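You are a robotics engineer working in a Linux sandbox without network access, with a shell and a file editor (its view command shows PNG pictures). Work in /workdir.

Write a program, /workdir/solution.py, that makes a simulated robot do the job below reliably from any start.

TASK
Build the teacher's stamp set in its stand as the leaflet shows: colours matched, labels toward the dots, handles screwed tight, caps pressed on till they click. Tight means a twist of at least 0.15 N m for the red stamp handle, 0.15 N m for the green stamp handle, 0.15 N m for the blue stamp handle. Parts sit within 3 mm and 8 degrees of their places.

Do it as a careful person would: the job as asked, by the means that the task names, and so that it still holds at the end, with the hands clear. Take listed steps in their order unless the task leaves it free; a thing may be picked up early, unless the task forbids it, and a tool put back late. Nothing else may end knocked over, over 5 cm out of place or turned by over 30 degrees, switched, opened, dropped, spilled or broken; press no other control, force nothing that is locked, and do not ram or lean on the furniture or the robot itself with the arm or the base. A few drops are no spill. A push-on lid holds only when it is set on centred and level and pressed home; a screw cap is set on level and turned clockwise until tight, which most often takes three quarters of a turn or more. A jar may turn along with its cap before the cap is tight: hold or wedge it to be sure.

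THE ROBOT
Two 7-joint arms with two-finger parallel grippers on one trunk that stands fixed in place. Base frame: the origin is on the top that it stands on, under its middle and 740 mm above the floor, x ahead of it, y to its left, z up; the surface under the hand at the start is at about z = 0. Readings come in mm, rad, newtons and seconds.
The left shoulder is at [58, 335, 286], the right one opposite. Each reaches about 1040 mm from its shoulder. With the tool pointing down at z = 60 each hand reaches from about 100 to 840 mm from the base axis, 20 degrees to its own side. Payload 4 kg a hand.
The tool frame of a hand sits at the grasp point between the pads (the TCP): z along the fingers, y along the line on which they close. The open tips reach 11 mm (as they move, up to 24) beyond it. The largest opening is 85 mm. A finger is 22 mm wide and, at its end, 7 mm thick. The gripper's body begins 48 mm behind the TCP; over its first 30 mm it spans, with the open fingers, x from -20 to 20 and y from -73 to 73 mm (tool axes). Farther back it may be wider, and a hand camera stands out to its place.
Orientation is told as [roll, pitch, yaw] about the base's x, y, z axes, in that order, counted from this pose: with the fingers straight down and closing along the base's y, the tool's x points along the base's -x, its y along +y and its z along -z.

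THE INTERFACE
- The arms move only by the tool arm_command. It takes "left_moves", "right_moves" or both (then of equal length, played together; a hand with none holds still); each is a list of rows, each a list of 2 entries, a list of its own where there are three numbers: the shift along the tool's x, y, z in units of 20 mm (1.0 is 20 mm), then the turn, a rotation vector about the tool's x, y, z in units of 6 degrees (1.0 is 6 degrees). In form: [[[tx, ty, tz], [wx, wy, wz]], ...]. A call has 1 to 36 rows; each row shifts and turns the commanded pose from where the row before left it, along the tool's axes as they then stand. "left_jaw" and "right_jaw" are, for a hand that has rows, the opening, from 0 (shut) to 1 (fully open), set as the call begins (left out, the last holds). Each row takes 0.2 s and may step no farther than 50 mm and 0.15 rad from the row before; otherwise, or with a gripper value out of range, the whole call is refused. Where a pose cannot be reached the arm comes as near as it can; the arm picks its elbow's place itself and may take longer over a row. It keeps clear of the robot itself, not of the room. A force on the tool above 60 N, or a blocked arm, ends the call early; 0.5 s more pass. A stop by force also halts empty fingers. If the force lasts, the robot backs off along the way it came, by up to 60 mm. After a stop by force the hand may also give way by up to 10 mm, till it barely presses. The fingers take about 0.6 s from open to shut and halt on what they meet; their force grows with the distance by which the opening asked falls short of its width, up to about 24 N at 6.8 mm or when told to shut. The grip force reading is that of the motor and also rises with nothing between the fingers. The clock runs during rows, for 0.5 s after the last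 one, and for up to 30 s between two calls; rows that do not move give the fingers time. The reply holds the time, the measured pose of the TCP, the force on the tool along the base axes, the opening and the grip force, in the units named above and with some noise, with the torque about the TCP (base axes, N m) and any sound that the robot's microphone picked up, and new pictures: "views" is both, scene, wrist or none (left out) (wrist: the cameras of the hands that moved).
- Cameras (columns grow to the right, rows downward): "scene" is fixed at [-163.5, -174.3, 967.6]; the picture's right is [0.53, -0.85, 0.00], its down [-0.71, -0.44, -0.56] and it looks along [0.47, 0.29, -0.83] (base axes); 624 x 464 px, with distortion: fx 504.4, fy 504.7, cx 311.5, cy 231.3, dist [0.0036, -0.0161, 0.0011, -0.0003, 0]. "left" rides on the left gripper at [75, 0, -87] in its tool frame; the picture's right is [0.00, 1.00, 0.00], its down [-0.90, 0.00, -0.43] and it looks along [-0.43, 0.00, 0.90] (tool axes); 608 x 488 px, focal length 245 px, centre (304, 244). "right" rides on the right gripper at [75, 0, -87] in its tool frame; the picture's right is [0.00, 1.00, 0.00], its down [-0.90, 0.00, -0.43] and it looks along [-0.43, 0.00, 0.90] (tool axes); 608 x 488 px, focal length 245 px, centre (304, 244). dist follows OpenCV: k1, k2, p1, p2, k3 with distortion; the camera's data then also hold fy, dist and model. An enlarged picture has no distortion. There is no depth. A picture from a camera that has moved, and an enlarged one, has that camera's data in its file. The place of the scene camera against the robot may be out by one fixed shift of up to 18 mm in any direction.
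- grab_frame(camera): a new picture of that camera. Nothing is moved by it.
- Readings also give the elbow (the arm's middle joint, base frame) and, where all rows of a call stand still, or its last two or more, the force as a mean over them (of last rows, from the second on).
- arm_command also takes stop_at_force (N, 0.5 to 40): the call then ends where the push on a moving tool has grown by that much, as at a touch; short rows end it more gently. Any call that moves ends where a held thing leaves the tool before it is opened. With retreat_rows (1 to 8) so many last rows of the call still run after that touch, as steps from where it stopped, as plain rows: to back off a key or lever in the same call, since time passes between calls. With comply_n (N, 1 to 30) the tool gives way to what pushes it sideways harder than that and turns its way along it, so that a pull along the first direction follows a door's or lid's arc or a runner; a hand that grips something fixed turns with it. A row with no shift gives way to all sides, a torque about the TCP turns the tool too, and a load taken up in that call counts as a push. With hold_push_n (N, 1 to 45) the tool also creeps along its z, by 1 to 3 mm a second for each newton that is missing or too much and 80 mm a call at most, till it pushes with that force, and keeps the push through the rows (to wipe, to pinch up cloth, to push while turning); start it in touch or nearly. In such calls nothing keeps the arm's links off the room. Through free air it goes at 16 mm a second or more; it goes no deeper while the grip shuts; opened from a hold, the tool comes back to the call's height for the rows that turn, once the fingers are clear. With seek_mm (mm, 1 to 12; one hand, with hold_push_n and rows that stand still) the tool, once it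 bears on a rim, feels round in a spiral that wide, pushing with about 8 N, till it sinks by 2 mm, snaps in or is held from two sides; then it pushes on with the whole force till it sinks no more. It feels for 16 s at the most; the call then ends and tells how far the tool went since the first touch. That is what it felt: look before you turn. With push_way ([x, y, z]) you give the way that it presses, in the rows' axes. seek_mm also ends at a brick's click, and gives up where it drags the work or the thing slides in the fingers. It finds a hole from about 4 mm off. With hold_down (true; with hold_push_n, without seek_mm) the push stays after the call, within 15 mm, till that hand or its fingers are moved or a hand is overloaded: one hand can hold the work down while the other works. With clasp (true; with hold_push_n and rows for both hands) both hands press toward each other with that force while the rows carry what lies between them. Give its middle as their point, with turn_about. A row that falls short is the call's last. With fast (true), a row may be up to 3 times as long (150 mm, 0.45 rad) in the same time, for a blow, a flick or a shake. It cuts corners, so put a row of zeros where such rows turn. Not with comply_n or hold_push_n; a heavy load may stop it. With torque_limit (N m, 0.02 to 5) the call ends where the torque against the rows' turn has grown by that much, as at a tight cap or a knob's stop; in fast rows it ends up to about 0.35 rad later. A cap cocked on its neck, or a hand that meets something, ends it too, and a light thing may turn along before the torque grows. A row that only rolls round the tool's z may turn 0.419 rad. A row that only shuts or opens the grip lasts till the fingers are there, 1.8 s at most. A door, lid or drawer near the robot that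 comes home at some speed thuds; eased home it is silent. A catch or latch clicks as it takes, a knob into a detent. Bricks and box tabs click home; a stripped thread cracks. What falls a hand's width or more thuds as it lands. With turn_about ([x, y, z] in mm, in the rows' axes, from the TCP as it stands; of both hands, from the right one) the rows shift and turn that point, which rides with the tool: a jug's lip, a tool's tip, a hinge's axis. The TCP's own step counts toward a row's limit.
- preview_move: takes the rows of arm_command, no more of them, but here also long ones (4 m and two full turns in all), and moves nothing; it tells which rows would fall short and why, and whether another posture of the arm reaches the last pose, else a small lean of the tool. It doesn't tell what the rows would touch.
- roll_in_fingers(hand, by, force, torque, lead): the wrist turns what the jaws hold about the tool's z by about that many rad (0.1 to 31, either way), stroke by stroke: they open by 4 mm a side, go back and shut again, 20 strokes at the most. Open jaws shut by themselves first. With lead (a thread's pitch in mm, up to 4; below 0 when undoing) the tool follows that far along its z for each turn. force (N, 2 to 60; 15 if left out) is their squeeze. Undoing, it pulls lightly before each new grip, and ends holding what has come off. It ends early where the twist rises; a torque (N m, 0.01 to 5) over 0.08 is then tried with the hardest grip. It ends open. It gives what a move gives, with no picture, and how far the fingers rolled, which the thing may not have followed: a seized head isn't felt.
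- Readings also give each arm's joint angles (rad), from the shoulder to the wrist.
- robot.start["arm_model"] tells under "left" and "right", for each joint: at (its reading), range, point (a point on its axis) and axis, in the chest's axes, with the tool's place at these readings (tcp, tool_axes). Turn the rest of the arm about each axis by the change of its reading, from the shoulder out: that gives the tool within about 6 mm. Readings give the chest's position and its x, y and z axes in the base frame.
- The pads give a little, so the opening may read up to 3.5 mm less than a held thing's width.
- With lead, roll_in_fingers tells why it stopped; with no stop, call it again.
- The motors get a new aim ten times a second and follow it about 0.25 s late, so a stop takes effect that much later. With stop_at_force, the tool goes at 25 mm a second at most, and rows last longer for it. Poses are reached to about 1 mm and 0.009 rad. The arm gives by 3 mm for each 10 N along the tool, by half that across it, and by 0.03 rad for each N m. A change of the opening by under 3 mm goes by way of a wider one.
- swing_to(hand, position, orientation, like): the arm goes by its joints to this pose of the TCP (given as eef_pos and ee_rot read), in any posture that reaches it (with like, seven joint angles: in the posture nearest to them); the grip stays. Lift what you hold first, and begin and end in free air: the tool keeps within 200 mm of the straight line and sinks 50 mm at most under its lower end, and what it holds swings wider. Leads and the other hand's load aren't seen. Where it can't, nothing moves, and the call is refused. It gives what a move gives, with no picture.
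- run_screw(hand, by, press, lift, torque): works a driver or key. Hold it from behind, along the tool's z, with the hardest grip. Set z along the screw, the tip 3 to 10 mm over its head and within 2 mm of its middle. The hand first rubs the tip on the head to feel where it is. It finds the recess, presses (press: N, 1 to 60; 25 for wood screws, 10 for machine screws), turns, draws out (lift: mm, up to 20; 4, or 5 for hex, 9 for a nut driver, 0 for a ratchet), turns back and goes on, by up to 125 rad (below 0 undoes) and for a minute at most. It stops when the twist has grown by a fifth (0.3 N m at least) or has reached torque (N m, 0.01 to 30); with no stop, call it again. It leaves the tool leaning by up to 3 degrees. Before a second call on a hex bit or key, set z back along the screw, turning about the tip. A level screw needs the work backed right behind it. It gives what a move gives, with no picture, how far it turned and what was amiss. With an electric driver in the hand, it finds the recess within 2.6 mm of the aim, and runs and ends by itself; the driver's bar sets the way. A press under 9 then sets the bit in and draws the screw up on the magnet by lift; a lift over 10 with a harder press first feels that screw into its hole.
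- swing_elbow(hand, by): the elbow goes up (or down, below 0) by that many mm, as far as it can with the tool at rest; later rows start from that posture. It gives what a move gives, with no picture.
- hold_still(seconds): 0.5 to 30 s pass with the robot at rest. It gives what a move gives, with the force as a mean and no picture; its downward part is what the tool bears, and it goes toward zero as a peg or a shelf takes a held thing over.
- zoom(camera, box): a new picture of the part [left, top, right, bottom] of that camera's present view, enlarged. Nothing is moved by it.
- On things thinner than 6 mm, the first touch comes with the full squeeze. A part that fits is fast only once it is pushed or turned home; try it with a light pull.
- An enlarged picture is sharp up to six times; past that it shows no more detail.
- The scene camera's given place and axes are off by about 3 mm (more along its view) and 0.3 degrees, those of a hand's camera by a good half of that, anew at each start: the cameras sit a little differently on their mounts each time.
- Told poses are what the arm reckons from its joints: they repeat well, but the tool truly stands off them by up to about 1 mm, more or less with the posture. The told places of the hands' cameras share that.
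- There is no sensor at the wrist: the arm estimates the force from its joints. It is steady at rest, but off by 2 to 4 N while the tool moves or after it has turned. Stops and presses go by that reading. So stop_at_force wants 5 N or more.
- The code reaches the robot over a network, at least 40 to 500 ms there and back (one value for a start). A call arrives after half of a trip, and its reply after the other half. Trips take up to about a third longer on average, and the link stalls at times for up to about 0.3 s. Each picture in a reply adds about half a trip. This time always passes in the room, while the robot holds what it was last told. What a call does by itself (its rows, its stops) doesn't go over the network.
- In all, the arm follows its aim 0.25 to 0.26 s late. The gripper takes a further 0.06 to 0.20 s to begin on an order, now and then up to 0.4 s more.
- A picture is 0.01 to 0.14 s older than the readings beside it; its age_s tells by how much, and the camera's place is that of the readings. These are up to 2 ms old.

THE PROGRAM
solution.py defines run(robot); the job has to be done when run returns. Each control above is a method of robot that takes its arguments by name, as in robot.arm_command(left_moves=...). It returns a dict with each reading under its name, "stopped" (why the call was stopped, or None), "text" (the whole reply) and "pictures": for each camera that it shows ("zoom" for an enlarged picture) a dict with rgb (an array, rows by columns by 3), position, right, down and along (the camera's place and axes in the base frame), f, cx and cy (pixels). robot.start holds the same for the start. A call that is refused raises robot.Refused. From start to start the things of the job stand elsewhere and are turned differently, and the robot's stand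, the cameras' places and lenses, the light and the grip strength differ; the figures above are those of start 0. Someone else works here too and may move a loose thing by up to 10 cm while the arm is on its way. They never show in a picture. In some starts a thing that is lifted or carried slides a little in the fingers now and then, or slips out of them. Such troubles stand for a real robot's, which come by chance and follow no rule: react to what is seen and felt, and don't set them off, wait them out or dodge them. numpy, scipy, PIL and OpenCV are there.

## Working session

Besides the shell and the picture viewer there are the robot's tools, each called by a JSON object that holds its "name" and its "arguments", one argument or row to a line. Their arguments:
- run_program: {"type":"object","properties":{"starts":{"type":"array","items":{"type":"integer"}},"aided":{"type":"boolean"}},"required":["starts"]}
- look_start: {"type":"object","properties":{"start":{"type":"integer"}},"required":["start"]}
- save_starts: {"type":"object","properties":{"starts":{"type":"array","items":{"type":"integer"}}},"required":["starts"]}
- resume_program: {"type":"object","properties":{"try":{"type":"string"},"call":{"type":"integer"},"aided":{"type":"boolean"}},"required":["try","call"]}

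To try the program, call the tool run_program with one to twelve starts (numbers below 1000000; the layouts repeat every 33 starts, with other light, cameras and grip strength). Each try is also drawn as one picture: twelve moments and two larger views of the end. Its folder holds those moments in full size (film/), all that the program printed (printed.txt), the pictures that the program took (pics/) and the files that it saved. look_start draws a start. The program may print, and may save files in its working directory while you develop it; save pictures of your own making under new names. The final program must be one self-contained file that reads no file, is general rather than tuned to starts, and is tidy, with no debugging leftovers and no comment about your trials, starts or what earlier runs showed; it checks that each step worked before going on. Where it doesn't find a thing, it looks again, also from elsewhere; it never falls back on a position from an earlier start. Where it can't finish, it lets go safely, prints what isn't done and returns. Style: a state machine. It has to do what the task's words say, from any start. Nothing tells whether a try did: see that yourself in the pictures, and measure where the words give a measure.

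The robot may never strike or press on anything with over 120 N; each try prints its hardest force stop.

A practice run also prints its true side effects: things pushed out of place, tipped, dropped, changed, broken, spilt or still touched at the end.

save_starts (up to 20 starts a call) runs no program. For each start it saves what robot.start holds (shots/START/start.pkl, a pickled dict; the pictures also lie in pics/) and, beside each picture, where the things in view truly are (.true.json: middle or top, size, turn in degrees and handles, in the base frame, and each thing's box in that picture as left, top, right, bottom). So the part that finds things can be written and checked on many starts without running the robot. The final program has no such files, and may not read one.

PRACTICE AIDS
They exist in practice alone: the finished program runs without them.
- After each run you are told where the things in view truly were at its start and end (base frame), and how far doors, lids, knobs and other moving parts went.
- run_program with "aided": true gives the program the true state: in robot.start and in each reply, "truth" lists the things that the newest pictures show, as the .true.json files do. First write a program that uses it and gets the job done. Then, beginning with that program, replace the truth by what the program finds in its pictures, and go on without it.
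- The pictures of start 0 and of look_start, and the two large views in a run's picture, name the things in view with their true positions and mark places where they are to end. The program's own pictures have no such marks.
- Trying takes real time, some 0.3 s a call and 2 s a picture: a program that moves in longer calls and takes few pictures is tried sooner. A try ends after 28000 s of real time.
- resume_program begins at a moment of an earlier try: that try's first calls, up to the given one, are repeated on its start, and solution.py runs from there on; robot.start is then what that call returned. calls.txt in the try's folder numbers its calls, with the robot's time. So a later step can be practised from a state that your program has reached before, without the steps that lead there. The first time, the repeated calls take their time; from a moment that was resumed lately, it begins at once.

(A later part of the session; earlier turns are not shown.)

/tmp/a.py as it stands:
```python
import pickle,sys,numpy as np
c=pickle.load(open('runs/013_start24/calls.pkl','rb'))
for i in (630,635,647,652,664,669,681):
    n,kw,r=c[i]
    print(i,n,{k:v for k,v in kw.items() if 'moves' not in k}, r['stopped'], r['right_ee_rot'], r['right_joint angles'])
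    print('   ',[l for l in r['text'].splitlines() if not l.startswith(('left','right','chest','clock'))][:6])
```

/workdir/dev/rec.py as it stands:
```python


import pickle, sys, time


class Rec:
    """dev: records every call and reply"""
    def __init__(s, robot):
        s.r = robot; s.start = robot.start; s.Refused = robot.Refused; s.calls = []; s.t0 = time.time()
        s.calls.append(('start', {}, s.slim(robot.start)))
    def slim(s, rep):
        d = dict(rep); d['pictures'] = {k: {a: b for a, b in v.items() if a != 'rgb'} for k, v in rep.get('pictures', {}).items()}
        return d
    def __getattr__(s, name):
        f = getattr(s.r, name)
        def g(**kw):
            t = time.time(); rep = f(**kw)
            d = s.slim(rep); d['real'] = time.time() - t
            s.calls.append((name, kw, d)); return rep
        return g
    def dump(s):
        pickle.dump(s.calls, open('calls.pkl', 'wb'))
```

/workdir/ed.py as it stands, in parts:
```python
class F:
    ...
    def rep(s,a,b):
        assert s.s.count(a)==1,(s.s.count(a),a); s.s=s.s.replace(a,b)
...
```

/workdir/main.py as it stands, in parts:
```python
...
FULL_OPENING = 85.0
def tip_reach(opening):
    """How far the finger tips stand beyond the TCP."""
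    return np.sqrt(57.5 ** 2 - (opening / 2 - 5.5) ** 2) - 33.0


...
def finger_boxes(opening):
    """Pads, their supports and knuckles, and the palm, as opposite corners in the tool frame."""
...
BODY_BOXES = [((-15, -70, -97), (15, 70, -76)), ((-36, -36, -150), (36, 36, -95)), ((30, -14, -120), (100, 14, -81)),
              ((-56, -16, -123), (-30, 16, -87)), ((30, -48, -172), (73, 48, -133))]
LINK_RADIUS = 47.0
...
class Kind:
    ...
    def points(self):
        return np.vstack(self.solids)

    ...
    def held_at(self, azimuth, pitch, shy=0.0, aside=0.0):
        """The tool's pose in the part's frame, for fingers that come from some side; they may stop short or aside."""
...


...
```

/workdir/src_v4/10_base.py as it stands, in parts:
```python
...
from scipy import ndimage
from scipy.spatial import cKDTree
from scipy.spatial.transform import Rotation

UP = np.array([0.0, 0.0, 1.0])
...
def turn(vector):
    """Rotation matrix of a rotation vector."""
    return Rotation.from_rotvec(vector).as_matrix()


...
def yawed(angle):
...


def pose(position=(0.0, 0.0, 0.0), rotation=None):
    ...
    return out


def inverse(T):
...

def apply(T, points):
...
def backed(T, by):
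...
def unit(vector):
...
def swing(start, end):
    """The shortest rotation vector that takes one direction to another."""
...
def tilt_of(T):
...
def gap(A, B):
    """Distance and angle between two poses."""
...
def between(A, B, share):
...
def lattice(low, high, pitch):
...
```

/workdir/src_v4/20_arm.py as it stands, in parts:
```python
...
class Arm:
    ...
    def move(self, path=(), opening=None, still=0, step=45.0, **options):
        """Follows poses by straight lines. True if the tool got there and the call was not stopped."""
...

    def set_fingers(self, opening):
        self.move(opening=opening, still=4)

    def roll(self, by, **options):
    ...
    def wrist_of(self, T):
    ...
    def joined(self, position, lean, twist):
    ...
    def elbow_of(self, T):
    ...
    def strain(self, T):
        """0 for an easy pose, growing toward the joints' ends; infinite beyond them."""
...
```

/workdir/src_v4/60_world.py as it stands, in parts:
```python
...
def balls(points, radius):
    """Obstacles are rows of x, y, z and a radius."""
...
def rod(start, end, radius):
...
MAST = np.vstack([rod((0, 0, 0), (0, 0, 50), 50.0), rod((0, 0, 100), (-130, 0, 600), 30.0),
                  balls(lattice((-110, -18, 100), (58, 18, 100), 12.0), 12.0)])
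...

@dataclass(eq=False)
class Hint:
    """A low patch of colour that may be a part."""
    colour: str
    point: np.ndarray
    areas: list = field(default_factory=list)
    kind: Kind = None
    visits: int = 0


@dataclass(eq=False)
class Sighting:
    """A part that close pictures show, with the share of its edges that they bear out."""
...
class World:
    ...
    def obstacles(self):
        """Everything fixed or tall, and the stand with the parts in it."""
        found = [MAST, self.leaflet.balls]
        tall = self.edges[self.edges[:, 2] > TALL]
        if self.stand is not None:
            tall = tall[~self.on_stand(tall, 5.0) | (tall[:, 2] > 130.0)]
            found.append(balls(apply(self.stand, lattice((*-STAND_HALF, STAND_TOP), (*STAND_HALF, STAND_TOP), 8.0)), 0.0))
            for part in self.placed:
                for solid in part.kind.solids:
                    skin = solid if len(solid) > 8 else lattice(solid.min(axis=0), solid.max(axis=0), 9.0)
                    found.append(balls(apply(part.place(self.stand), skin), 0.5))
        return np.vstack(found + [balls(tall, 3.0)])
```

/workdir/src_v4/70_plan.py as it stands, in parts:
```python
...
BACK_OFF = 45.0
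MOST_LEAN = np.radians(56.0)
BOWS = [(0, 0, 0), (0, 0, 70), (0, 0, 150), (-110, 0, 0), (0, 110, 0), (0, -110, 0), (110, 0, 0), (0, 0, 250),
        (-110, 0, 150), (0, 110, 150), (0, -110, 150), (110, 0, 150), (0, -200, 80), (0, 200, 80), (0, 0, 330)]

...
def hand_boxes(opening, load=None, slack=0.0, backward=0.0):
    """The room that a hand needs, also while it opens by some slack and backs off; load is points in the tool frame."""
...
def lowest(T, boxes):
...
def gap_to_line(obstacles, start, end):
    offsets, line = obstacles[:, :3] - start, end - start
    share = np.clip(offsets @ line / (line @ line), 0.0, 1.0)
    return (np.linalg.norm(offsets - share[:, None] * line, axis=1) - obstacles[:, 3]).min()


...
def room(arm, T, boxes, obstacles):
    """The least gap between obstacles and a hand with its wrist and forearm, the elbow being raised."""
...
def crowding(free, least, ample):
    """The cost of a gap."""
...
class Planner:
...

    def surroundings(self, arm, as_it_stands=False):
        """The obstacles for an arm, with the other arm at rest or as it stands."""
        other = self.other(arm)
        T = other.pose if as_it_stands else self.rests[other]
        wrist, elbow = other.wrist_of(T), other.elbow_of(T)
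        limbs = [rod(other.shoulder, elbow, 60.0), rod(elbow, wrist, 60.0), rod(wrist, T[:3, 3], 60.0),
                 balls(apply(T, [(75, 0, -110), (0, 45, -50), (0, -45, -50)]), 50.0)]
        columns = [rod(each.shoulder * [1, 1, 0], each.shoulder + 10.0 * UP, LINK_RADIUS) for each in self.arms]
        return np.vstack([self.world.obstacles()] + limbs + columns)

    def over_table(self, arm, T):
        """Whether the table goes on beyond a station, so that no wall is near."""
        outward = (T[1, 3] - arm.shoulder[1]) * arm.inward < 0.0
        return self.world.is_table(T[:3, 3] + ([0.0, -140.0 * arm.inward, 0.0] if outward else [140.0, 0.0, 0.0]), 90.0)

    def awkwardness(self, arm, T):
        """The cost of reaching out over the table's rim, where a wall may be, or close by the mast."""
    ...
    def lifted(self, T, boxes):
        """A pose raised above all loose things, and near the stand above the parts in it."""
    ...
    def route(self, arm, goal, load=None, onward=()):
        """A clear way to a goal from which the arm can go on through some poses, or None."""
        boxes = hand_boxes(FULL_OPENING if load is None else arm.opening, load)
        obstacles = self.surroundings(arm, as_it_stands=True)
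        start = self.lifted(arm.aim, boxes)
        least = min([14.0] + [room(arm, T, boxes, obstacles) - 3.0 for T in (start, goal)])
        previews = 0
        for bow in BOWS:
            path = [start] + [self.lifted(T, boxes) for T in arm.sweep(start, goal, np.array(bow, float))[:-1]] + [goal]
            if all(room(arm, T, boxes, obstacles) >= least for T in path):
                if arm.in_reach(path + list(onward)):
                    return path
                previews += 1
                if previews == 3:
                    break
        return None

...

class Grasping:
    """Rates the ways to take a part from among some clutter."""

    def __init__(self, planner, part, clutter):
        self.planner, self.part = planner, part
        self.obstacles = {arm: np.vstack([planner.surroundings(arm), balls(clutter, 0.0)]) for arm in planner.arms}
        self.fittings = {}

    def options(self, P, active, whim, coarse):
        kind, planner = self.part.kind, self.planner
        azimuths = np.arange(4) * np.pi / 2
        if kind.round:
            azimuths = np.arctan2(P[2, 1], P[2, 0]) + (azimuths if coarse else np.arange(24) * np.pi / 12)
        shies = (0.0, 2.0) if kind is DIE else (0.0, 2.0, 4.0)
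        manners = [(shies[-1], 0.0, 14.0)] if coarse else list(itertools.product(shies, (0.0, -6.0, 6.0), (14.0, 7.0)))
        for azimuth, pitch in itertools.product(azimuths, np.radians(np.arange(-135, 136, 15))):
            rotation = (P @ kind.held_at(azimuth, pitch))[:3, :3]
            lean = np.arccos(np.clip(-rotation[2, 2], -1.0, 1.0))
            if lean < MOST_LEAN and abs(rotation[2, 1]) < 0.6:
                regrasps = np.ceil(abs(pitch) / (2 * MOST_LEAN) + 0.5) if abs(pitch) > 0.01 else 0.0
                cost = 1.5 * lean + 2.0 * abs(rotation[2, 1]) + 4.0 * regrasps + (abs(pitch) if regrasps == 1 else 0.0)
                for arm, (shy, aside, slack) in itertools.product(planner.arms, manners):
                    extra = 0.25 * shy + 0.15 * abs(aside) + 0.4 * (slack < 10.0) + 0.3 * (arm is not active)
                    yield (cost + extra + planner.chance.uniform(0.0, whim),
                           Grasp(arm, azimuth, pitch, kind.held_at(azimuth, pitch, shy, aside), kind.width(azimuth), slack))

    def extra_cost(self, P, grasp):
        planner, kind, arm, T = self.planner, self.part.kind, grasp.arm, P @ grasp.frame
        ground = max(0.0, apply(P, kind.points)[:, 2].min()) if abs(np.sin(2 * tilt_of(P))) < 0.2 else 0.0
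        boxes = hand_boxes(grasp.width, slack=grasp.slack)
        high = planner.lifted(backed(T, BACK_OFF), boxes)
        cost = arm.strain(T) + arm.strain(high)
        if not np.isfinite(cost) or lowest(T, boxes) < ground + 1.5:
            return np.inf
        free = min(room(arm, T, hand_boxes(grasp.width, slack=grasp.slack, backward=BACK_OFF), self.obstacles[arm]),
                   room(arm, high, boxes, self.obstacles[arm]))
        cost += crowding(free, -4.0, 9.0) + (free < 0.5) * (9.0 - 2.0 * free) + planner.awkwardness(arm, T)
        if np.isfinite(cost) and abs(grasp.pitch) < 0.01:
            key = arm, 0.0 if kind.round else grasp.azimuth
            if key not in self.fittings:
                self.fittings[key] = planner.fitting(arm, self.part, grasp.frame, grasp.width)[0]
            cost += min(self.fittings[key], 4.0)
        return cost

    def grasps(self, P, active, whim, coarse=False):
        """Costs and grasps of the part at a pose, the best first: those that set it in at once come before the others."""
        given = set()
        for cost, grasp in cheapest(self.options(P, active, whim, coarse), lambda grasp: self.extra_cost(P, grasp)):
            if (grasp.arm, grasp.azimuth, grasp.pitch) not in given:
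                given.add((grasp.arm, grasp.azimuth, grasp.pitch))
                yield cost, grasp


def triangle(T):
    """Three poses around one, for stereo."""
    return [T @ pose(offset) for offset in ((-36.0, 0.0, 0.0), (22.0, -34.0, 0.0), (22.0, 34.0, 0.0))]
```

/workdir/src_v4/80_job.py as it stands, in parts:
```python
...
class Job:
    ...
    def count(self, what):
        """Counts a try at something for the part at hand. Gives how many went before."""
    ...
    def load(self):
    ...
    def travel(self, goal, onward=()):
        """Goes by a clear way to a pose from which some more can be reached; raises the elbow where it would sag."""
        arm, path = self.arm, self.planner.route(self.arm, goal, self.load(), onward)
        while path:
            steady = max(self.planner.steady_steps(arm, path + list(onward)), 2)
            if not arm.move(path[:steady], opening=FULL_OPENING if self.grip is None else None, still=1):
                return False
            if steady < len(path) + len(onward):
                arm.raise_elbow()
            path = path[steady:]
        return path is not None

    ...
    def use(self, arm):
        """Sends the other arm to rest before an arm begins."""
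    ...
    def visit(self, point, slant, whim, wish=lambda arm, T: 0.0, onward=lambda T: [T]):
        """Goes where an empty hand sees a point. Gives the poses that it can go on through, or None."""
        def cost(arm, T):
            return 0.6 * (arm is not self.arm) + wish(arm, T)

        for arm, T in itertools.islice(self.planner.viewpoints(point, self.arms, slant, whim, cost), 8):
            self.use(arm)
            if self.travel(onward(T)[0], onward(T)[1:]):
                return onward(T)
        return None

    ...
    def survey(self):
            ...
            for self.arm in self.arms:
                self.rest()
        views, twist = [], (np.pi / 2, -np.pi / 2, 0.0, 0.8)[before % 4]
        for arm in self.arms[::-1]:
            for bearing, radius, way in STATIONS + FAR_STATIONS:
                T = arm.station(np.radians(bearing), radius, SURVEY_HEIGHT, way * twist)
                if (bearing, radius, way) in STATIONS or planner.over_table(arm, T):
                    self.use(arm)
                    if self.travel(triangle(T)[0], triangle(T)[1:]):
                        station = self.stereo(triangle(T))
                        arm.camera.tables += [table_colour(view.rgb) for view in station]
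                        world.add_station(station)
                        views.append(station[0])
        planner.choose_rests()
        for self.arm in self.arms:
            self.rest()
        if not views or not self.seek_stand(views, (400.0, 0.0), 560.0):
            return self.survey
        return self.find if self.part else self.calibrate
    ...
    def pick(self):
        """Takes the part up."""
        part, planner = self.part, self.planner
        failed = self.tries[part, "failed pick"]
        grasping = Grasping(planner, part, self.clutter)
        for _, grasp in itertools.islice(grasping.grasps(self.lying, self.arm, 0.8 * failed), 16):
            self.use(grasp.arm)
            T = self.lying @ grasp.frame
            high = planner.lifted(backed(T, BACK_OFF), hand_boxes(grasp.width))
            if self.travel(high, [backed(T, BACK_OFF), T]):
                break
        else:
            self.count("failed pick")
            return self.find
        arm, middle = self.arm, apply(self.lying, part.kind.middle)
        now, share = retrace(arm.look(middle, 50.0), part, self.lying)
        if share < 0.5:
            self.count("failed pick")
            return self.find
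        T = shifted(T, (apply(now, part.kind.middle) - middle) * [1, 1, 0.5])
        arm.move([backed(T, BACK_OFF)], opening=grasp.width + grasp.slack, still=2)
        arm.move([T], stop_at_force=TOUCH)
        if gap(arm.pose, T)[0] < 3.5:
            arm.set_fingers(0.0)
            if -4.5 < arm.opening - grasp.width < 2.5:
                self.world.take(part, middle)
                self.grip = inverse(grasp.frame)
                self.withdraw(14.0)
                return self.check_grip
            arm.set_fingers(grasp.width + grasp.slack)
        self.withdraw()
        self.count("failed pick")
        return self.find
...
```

```bash
cd /workdir && python3 - <<'EOF'
from ed import F
with F('10_base.py') as f:
    f.rep("from scipy.spatial import cKDTree\n","from scipy.optimize import differential_evolution\nfrom scipy.spatial import cKDTree\n")
with F('20_arm.py') as f:
    f.rep('''    def set_fingers(self, opening):
        self.move(opening=opening, still=4)''','''    def set_fingers(self, opening):
        if abs(self.opening - opening) > 1.0:
            self.move(opening=opening, still=4)''')
with F('70_plan.py') as f:
    f.between('''    def surroundings(self, arm, as_it_stands=False):''','''    def over_table''','''    def own_body(self, arm, as_it_stands=False):
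        """The robot itself as an obstacle for an arm, with the other arm at rest or as it stands."""
        other = self.other(arm)
        T = other.pose if as_it_stands else self.rests[other]
        wrist, elbow = other.wrist_of(T), other.elbow_of(T)
        limbs = [rod(other.shoulder, elbow, 62.0), rod(elbow, wrist, 60.0), rod(wrist, T[:3, 3], 60.0),
                 balls(apply(T, [(75, 0, -110), (0, 45, -50), (0, -45, -50)]), 50.0)]
        columns = [rod(each.shoulder * [1, 1, 0], each.shoulder + 10.0 * UP, LINK_RADIUS + 5.0) for each in self.arms]
        return np.vstack([MAST] + limbs + columns)

    def surroundings(self, arm, as_it_stands=False):
        return np.vstack([self.world.obstacles(), self.own_body(arm, as_it_stands)])

''')
    f.rep("boxes = hand_boxes(FULL_OPENING if load is None else arm.opening, load)","boxes = hand_boxes(arm.opening, load)")
    f.rep('''    return (np.linalg.norm(offsets - share[:, None] * line, axis=1) - obstacles[:, 3]).min()''','''    return (np.linalg.norm(offsets - share[:, None] * line, axis=1) - obstacles[:, 3]).min(initial=1000.0)''')
    f.between('''@dataclass(eq=False)
class Grasp:''','''class Grasping:''','''@dataclass(eq=False)
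class Grasp:
    arm: Arm
    frame: np.ndarray  # the tool's pose in the part's frame
    width: float
    slack: float       # how much wider the fingers open
    azimuth: float = None
    pitch: float = None
    skew: np.ndarray = field(default_factory=pose)  # how far from square to the part the fingers come


''')
    f.rep('''        self.obstacles = {arm: np.vstack([planner.surroundings(arm), balls(clutter, 0.0)]) for arm in planner.arms}
''','''        self.things = np.vstack([planner.world.obstacles(), balls(clutter, 0.0)])
        self.obstacles = {arm: np.vstack([self.things, planner.own_body(arm)]) for arm in planner.arms}
''')
    f.rep("Grasp(arm, azimuth, pitch, kind.held_at(azimuth, pitch, shy, aside), kind.width(azimuth), slack))","Grasp(arm, kind.held_at(azimuth, pitch, shy, aside), kind.width(azimuth), slack, azimuth, pitch))")
    f.between('''    def extra_cost(self, P, grasp):''','''        if np.isfinite(cost) and abs(grasp.pitch)''','''    def ground(self, P):
        """The height of what the part lies on."""
        return max(0.0, apply(P, self.part.kind.points)[:, 2].min()) if abs(np.sin(2 * tilt_of(P))) < 0.2 else 0.0

    def approach(self, P, grasp):
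        """The tool's pose at a grasp, and the one above it from which it comes."""
        T = P @ grasp.skew @ grasp.frame
        return T, self.planner.lifted(backed(T, BACK_OFF), hand_boxes(grasp.width, slack=grasp.slack))

    def free(self, P, grasp, obstacles):
        return min(room(grasp.arm, T, hand_boxes(grasp.width, slack=grasp.slack, backward=backward), obstacles)
                   for T, backward in zip(self.approach(P, grasp), (BACK_OFF, 0.0)))

    def extra_cost(self, P, grasp):
        planner, kind, arm = self.planner, self.part.kind, grasp.arm
        T, high = self.approach(P, grasp)
        cost = arm.strain(T) + arm.strain(high)
        if not np.isfinite(cost) or lowest(T, hand_boxes(grasp.width, slack=grasp.slack)) < self.ground(P) + 1.5:
            return np.inf
        free = self.free(P, grasp, self.obstacles[arm])
        cost += crowding(free, -4.0, 9.0) + (free < 0.5) * (9.0 - 2.0 * free) + planner.awkwardness(arm, T)
''')
    f.rep('''                yield cost, grasp


def triangle''','''                yield cost, grasp

    def pinch(self, P, arm, lean_x, lean_y, twist, aside, bite):
        """The grasp of a tool that stands any way, on the sides or the ends of the part that are squarest to it."""
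        kind = self.part.kind
        rotation = P[:3, :3].T @ arm.joined(P[:3, 3], np.array([lean_x, lean_y, 0.0]), twist)[:3, :3]
        closing = rotation[:, 1]
        faces = np.array([UP, unit(closing * [1, 1, 0])]) if kind.round else np.eye(3)
        square = max(np.vstack([faces, -faces]), key=closing.dot)
        centre = UP * (kind.points[:, 2].max() / 2 if square[2] else kind.girth)
        skew, width = pose(centre, turn(swing(square, closing))) @ pose(-centre), np.ptp(kind.points @ square)
        frame = inverse(skew) @ pose(centre, rotation) @ pose([aside, 0.0, bite - tip_reach(width)])
        return Grasp(arm, frame, width, np.ptp(kind.points @ closing) - width + 7.0, skew=skew)

    def makeshift(self, P, arm):
        """The cost and the grasp, if need be askew or by the ends, that best gets the part out of a tight spot."""
        planner, ground = self.planner, self.ground(P)
        body, margin = planner.own_body(arm), planner.chance.uniform(-2.0, 6.0)

        def cost(x):
            grasp = self.pinch(P, arm, *x)
            (T, high), skew = self.approach(P, grasp), gap(grasp.skew, pose())[1]
            bite = x[4] - grasp.width / 2 * abs(grasp.skew[:3, :3] @ grasp.frame[:3, 2] @ grasp.frame[:3, 1])
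            faults = [np.hypot(*x[:2]) - MOST_LEAN - 0.08, abs(T[2, 1]) - 0.35, skew - 0.33, -0.05 * bite,
                      0.05 * (ground + 1.5 - lowest(T, hand_boxes(grasp.width, slack=grasp.slack))),
                      min(arm.strain(T) + arm.strain(high), 6.0) - 5.0]
            if max(faults) > 0.0:
                return 200.0 + np.maximum(faults, 0.0).sum()
            return (6.0 * skew + 0.4 * max(0.0, 5.0 - bite) + 0.1 * abs(x[3]) + 0.5 * arm.strain(T) + planner.awkwardness(arm, T)
                    + 0.5 * max(0.0, 6.0 - self.free(P, grasp, self.things)) + 2.0 * max(0.0, margin - self.free(P, grasp, body)))

        best = differential_evolution(cost, [(-1.1, 1.1), (-1.1, 1.1), (-2.6, 2.6), (-7.0, 7.0), (0.0, 10.0)], "rand1bin",
                                      maxiter=60, popsize=16, mutation=(0.3, 0.8), recombination=0.9, seed=planner.chance, polish=False)
        return best.fun, self.pinch(P, arm, *best.x)

    def choices(self, P, active, failed):
        """The grasps to try in turn, after so many have failed."""
        if failed % 4 < 3:
            yield from (grasp for _, grasp in itertools.islice(self.grasps(P, active, 0.8 * failed), 16))
        makeshifts = sorted((self.makeshift(P, arm) for arm in self.planner.arms), key=lambda result: result[0])
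        yield from (grasp for cost, grasp in makeshifts if cost < MOST_MAKESHIFT_COST)


def triangle''')
    f.rep("MOST_LEAN = np.radians(56.0)\n","MOST_LEAN = np.radians(56.0)\nMOST_MAKESHIFT_COST = 20.0\n")
with F('60_world.py') as f:
    f.rep('''        """Everything fixed or tall, and the stand with the parts in it."""
        found = [MAST, self.leaflet.balls]''','''        """Everything tall, and the stand with the parts in it."""
        found = [self.leaflet.balls]''')
with F('80_job.py') as f:
    f.rep("if not arm.move(path[:steady], opening=FULL_OPENING if self.grip is None else None, still=1):","if not arm.move(path[:steady], still=1):")
    f.rep('''            if self.travel(onward(T)[0], onward(T)[1:]):
                return onward(T)''','''            if self.travel(onward(T)[0], onward(T)[1:]):
                arm.set_fingers(FULL_OPENING)
                return onward(T)''')
    f.rep('''                    if self.travel(triangle(T)[0], triangle(T)[1:]):
''','''                    if self.travel(triangle(T)[0], triangle(T)[1:]):
                        arm.set_fingers(FULL_OPENING)
''')
    f.between('''        part, planner = self.part, self.planner
        failed = self.tries[part, "failed pick"]''','''        else:
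            self.count("failed pick")''','''        part = self.part
        grasping = Grasping(self.planner, part, self.clutter)
        for grasp in grasping.choices(self.lying, self.arm, self.tries[part, "failed pick"]):
            self.use(grasp.arm)
            self.arm.set_fingers(grasp.width + grasp.slack)
            T, high = grasping.approach(self.lying, grasp)
            if self.travel(high, [backed(T, BACK_OFF), T]):
                break
''')
    f.rep("arm.move([backed(T, BACK_OFF)], opening=grasp.width + grasp.slack, still=2)","arm.move([backed(T, BACK_OFF)], still=2)")
    f.rep("if -4.5 < arm.opening - grasp.width < 2.5:","if -4.5 < arm.opening - grasp.width < (2.5 if grasp.pitch is not None else grasp.slack - 4.5):")
EOF
./build.sh dev log; cat > v/t8.py <<'EOF'
import sys; sys.path.insert(0,'/workdir')
import snap,time,itertools,numpy as np
from main import *
job=snap.load(sys.argv[1]); P=job.lying
LF=pose([395,280,0],yawed(np.radians(-7))) if '107' in sys.argv[1] else pose([440,290,0])
s=lattice((-210,0,0),(-100,0,265),4.0); s[:,1]=-96.5+0.577*s[:,2]
leaf=balls(apply(LF,s),0.0)
g=Grasping(job.planner,job.part,job.clutter)
print('regular',[(round(c,1),x.arm.side,round(np.degrees(x.pitch))) for c,x in itertools.islice(g.grasps(P,job.arm,0.0),4)])
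for k in range(3):
  for arm in job.arms:
    t=time.time(); c,gr=g.makeshift(P,arm); T,high=g.approach(P,gr)
    b=np.array(finger_boxes(gr.width+gr.slack)+BODY_BOXES,float); b[:,0,2]-=45
    arm.in_reach=lambda p:True; arm.opening=gr.width+gr.slack
    r=job.planner.route(arm,high)
    print(arm.side,round(c,1),'t',np.round(T[:3,2],2),'c',np.round(T[:3,1],2),'w',round(gr.width),round(gr.slack),'skew',round(np.degrees(gap(gr.skew,pose())[1])),'things',round(g.free(P,gr,g.things)),'body',round(g.free(P,gr,job.planner.own_body(arm))),'true',round(room(arm,T,b,leaf),1),'route',r and (len(r),round(min(room(arm,Q,hand_boxes(arm.opening),leaf) for Q in r)+4)),round(time.time()-t))
EOF
python3 v/t8.py v/snap_015_start107_405.pkl > v/a.txt 2>&1 & python3 v/t8.py v/snap_015_start110_384.pkl; wait; cat v/a.txt
```

```text
regular []
regular []
Traceback (most recent call last):
TypeError: Grasping.makeshift.<locals>.cost() takes 1 positional argument but 9 were given

The above exception was the direct cause of the following exception:

Traceback (most recent call last):
  File "/workdir/v/t8.py", line 12, in <module>
    t=time.time(); c,gr=g.makeshift(P,arm); T,high=g.approach(P,gr)
                        ~~~~~~~~~~~^^^^^^^
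  File "/workdir/main.py", line 1550, in makeshift
    best = differential_evolution(cost, [(-1.1, 1.1), (-1.1, 1.1), (-2.6, 2.6), (-7.0, 7.0), (0.0, 10.0)], "rand1bin",
RuntimeError: The map-like callable must be of the form f(func, iterable), returning a sequence of numbers the same length as 'iterable'Traceback (most recent call last):
    calc_energies = list(
        self._mapwrapper(self.func, parameters_pop[0:S])
    )
    return self.f(x, *self.args)
           ~~~~~~^^^^^^^^^^^^^^^
TypeError: Grasping.makeshift.<locals>.cost() takes 1 positional argument but 9 were given

The above exception was the direct cause of the following exception:

Traceback (most recent call last):
  File "/workdir/v/t8.py", line 12, in <module>
    t=time.time(); c,gr=g.makeshift(P,arm); T,high=g.approach(P,gr)
                        ~~~~~~~~~~~^^^^^^^
  File "/workdir/main.py", line 1550, in makeshift
    best = differential_evolution(cost, [(-1.1, 1.1), (-1.1, 1.1), (-2.6, 2.6), (-7.0, 7.0), (0.0, 10.0)], "rand1bin",
RuntimeError: The map-like callable must be of the form f(func, iterable), returning a sequence of numbers the same length as 'iterable'
```

```bash
cd /workdir; ls; wc -l src/*.py; cat build.sh
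```

```text
__pycache__
build.sh
cache.py
dev
dv.py
ed.py
ev.py
fe.py
hv.py
ik.py
ins.py
lg.sh
main.py
maps.py
mont.py
ol.py
pics
pm.py
replay.py
runs
shots
slides.py
snap.py
solution.py
src
src_v1
src_v2
src_v3
src_v4
st.py
stands.py
start0
tr.py
tr2.py
v
xl.py
   100 src/10_base.py
    30 src/15_hand.py
   219 src/20_arm.py
   114 src/30_view.py
    42 src/40_stereo.py
   100 src/45_edges.py
    84 src/50_stand.py
   315 src/55_parts.py
   228 src/60_world.py
   332 src/70_plan.py
   520 src/80_job.py
  2084 total
#!/bin/bash
cd /workdir
cat src/*.py > main.py
if [ "$1" = dev ]; then shift; cat main.py dev/rec.py $(for a in "$@"; do echo dev/$a.py; done) > solution.py; else cp main.py solution.py; fi
python3 -c "import ast;ast.parse(open('solution.py').read())"
```

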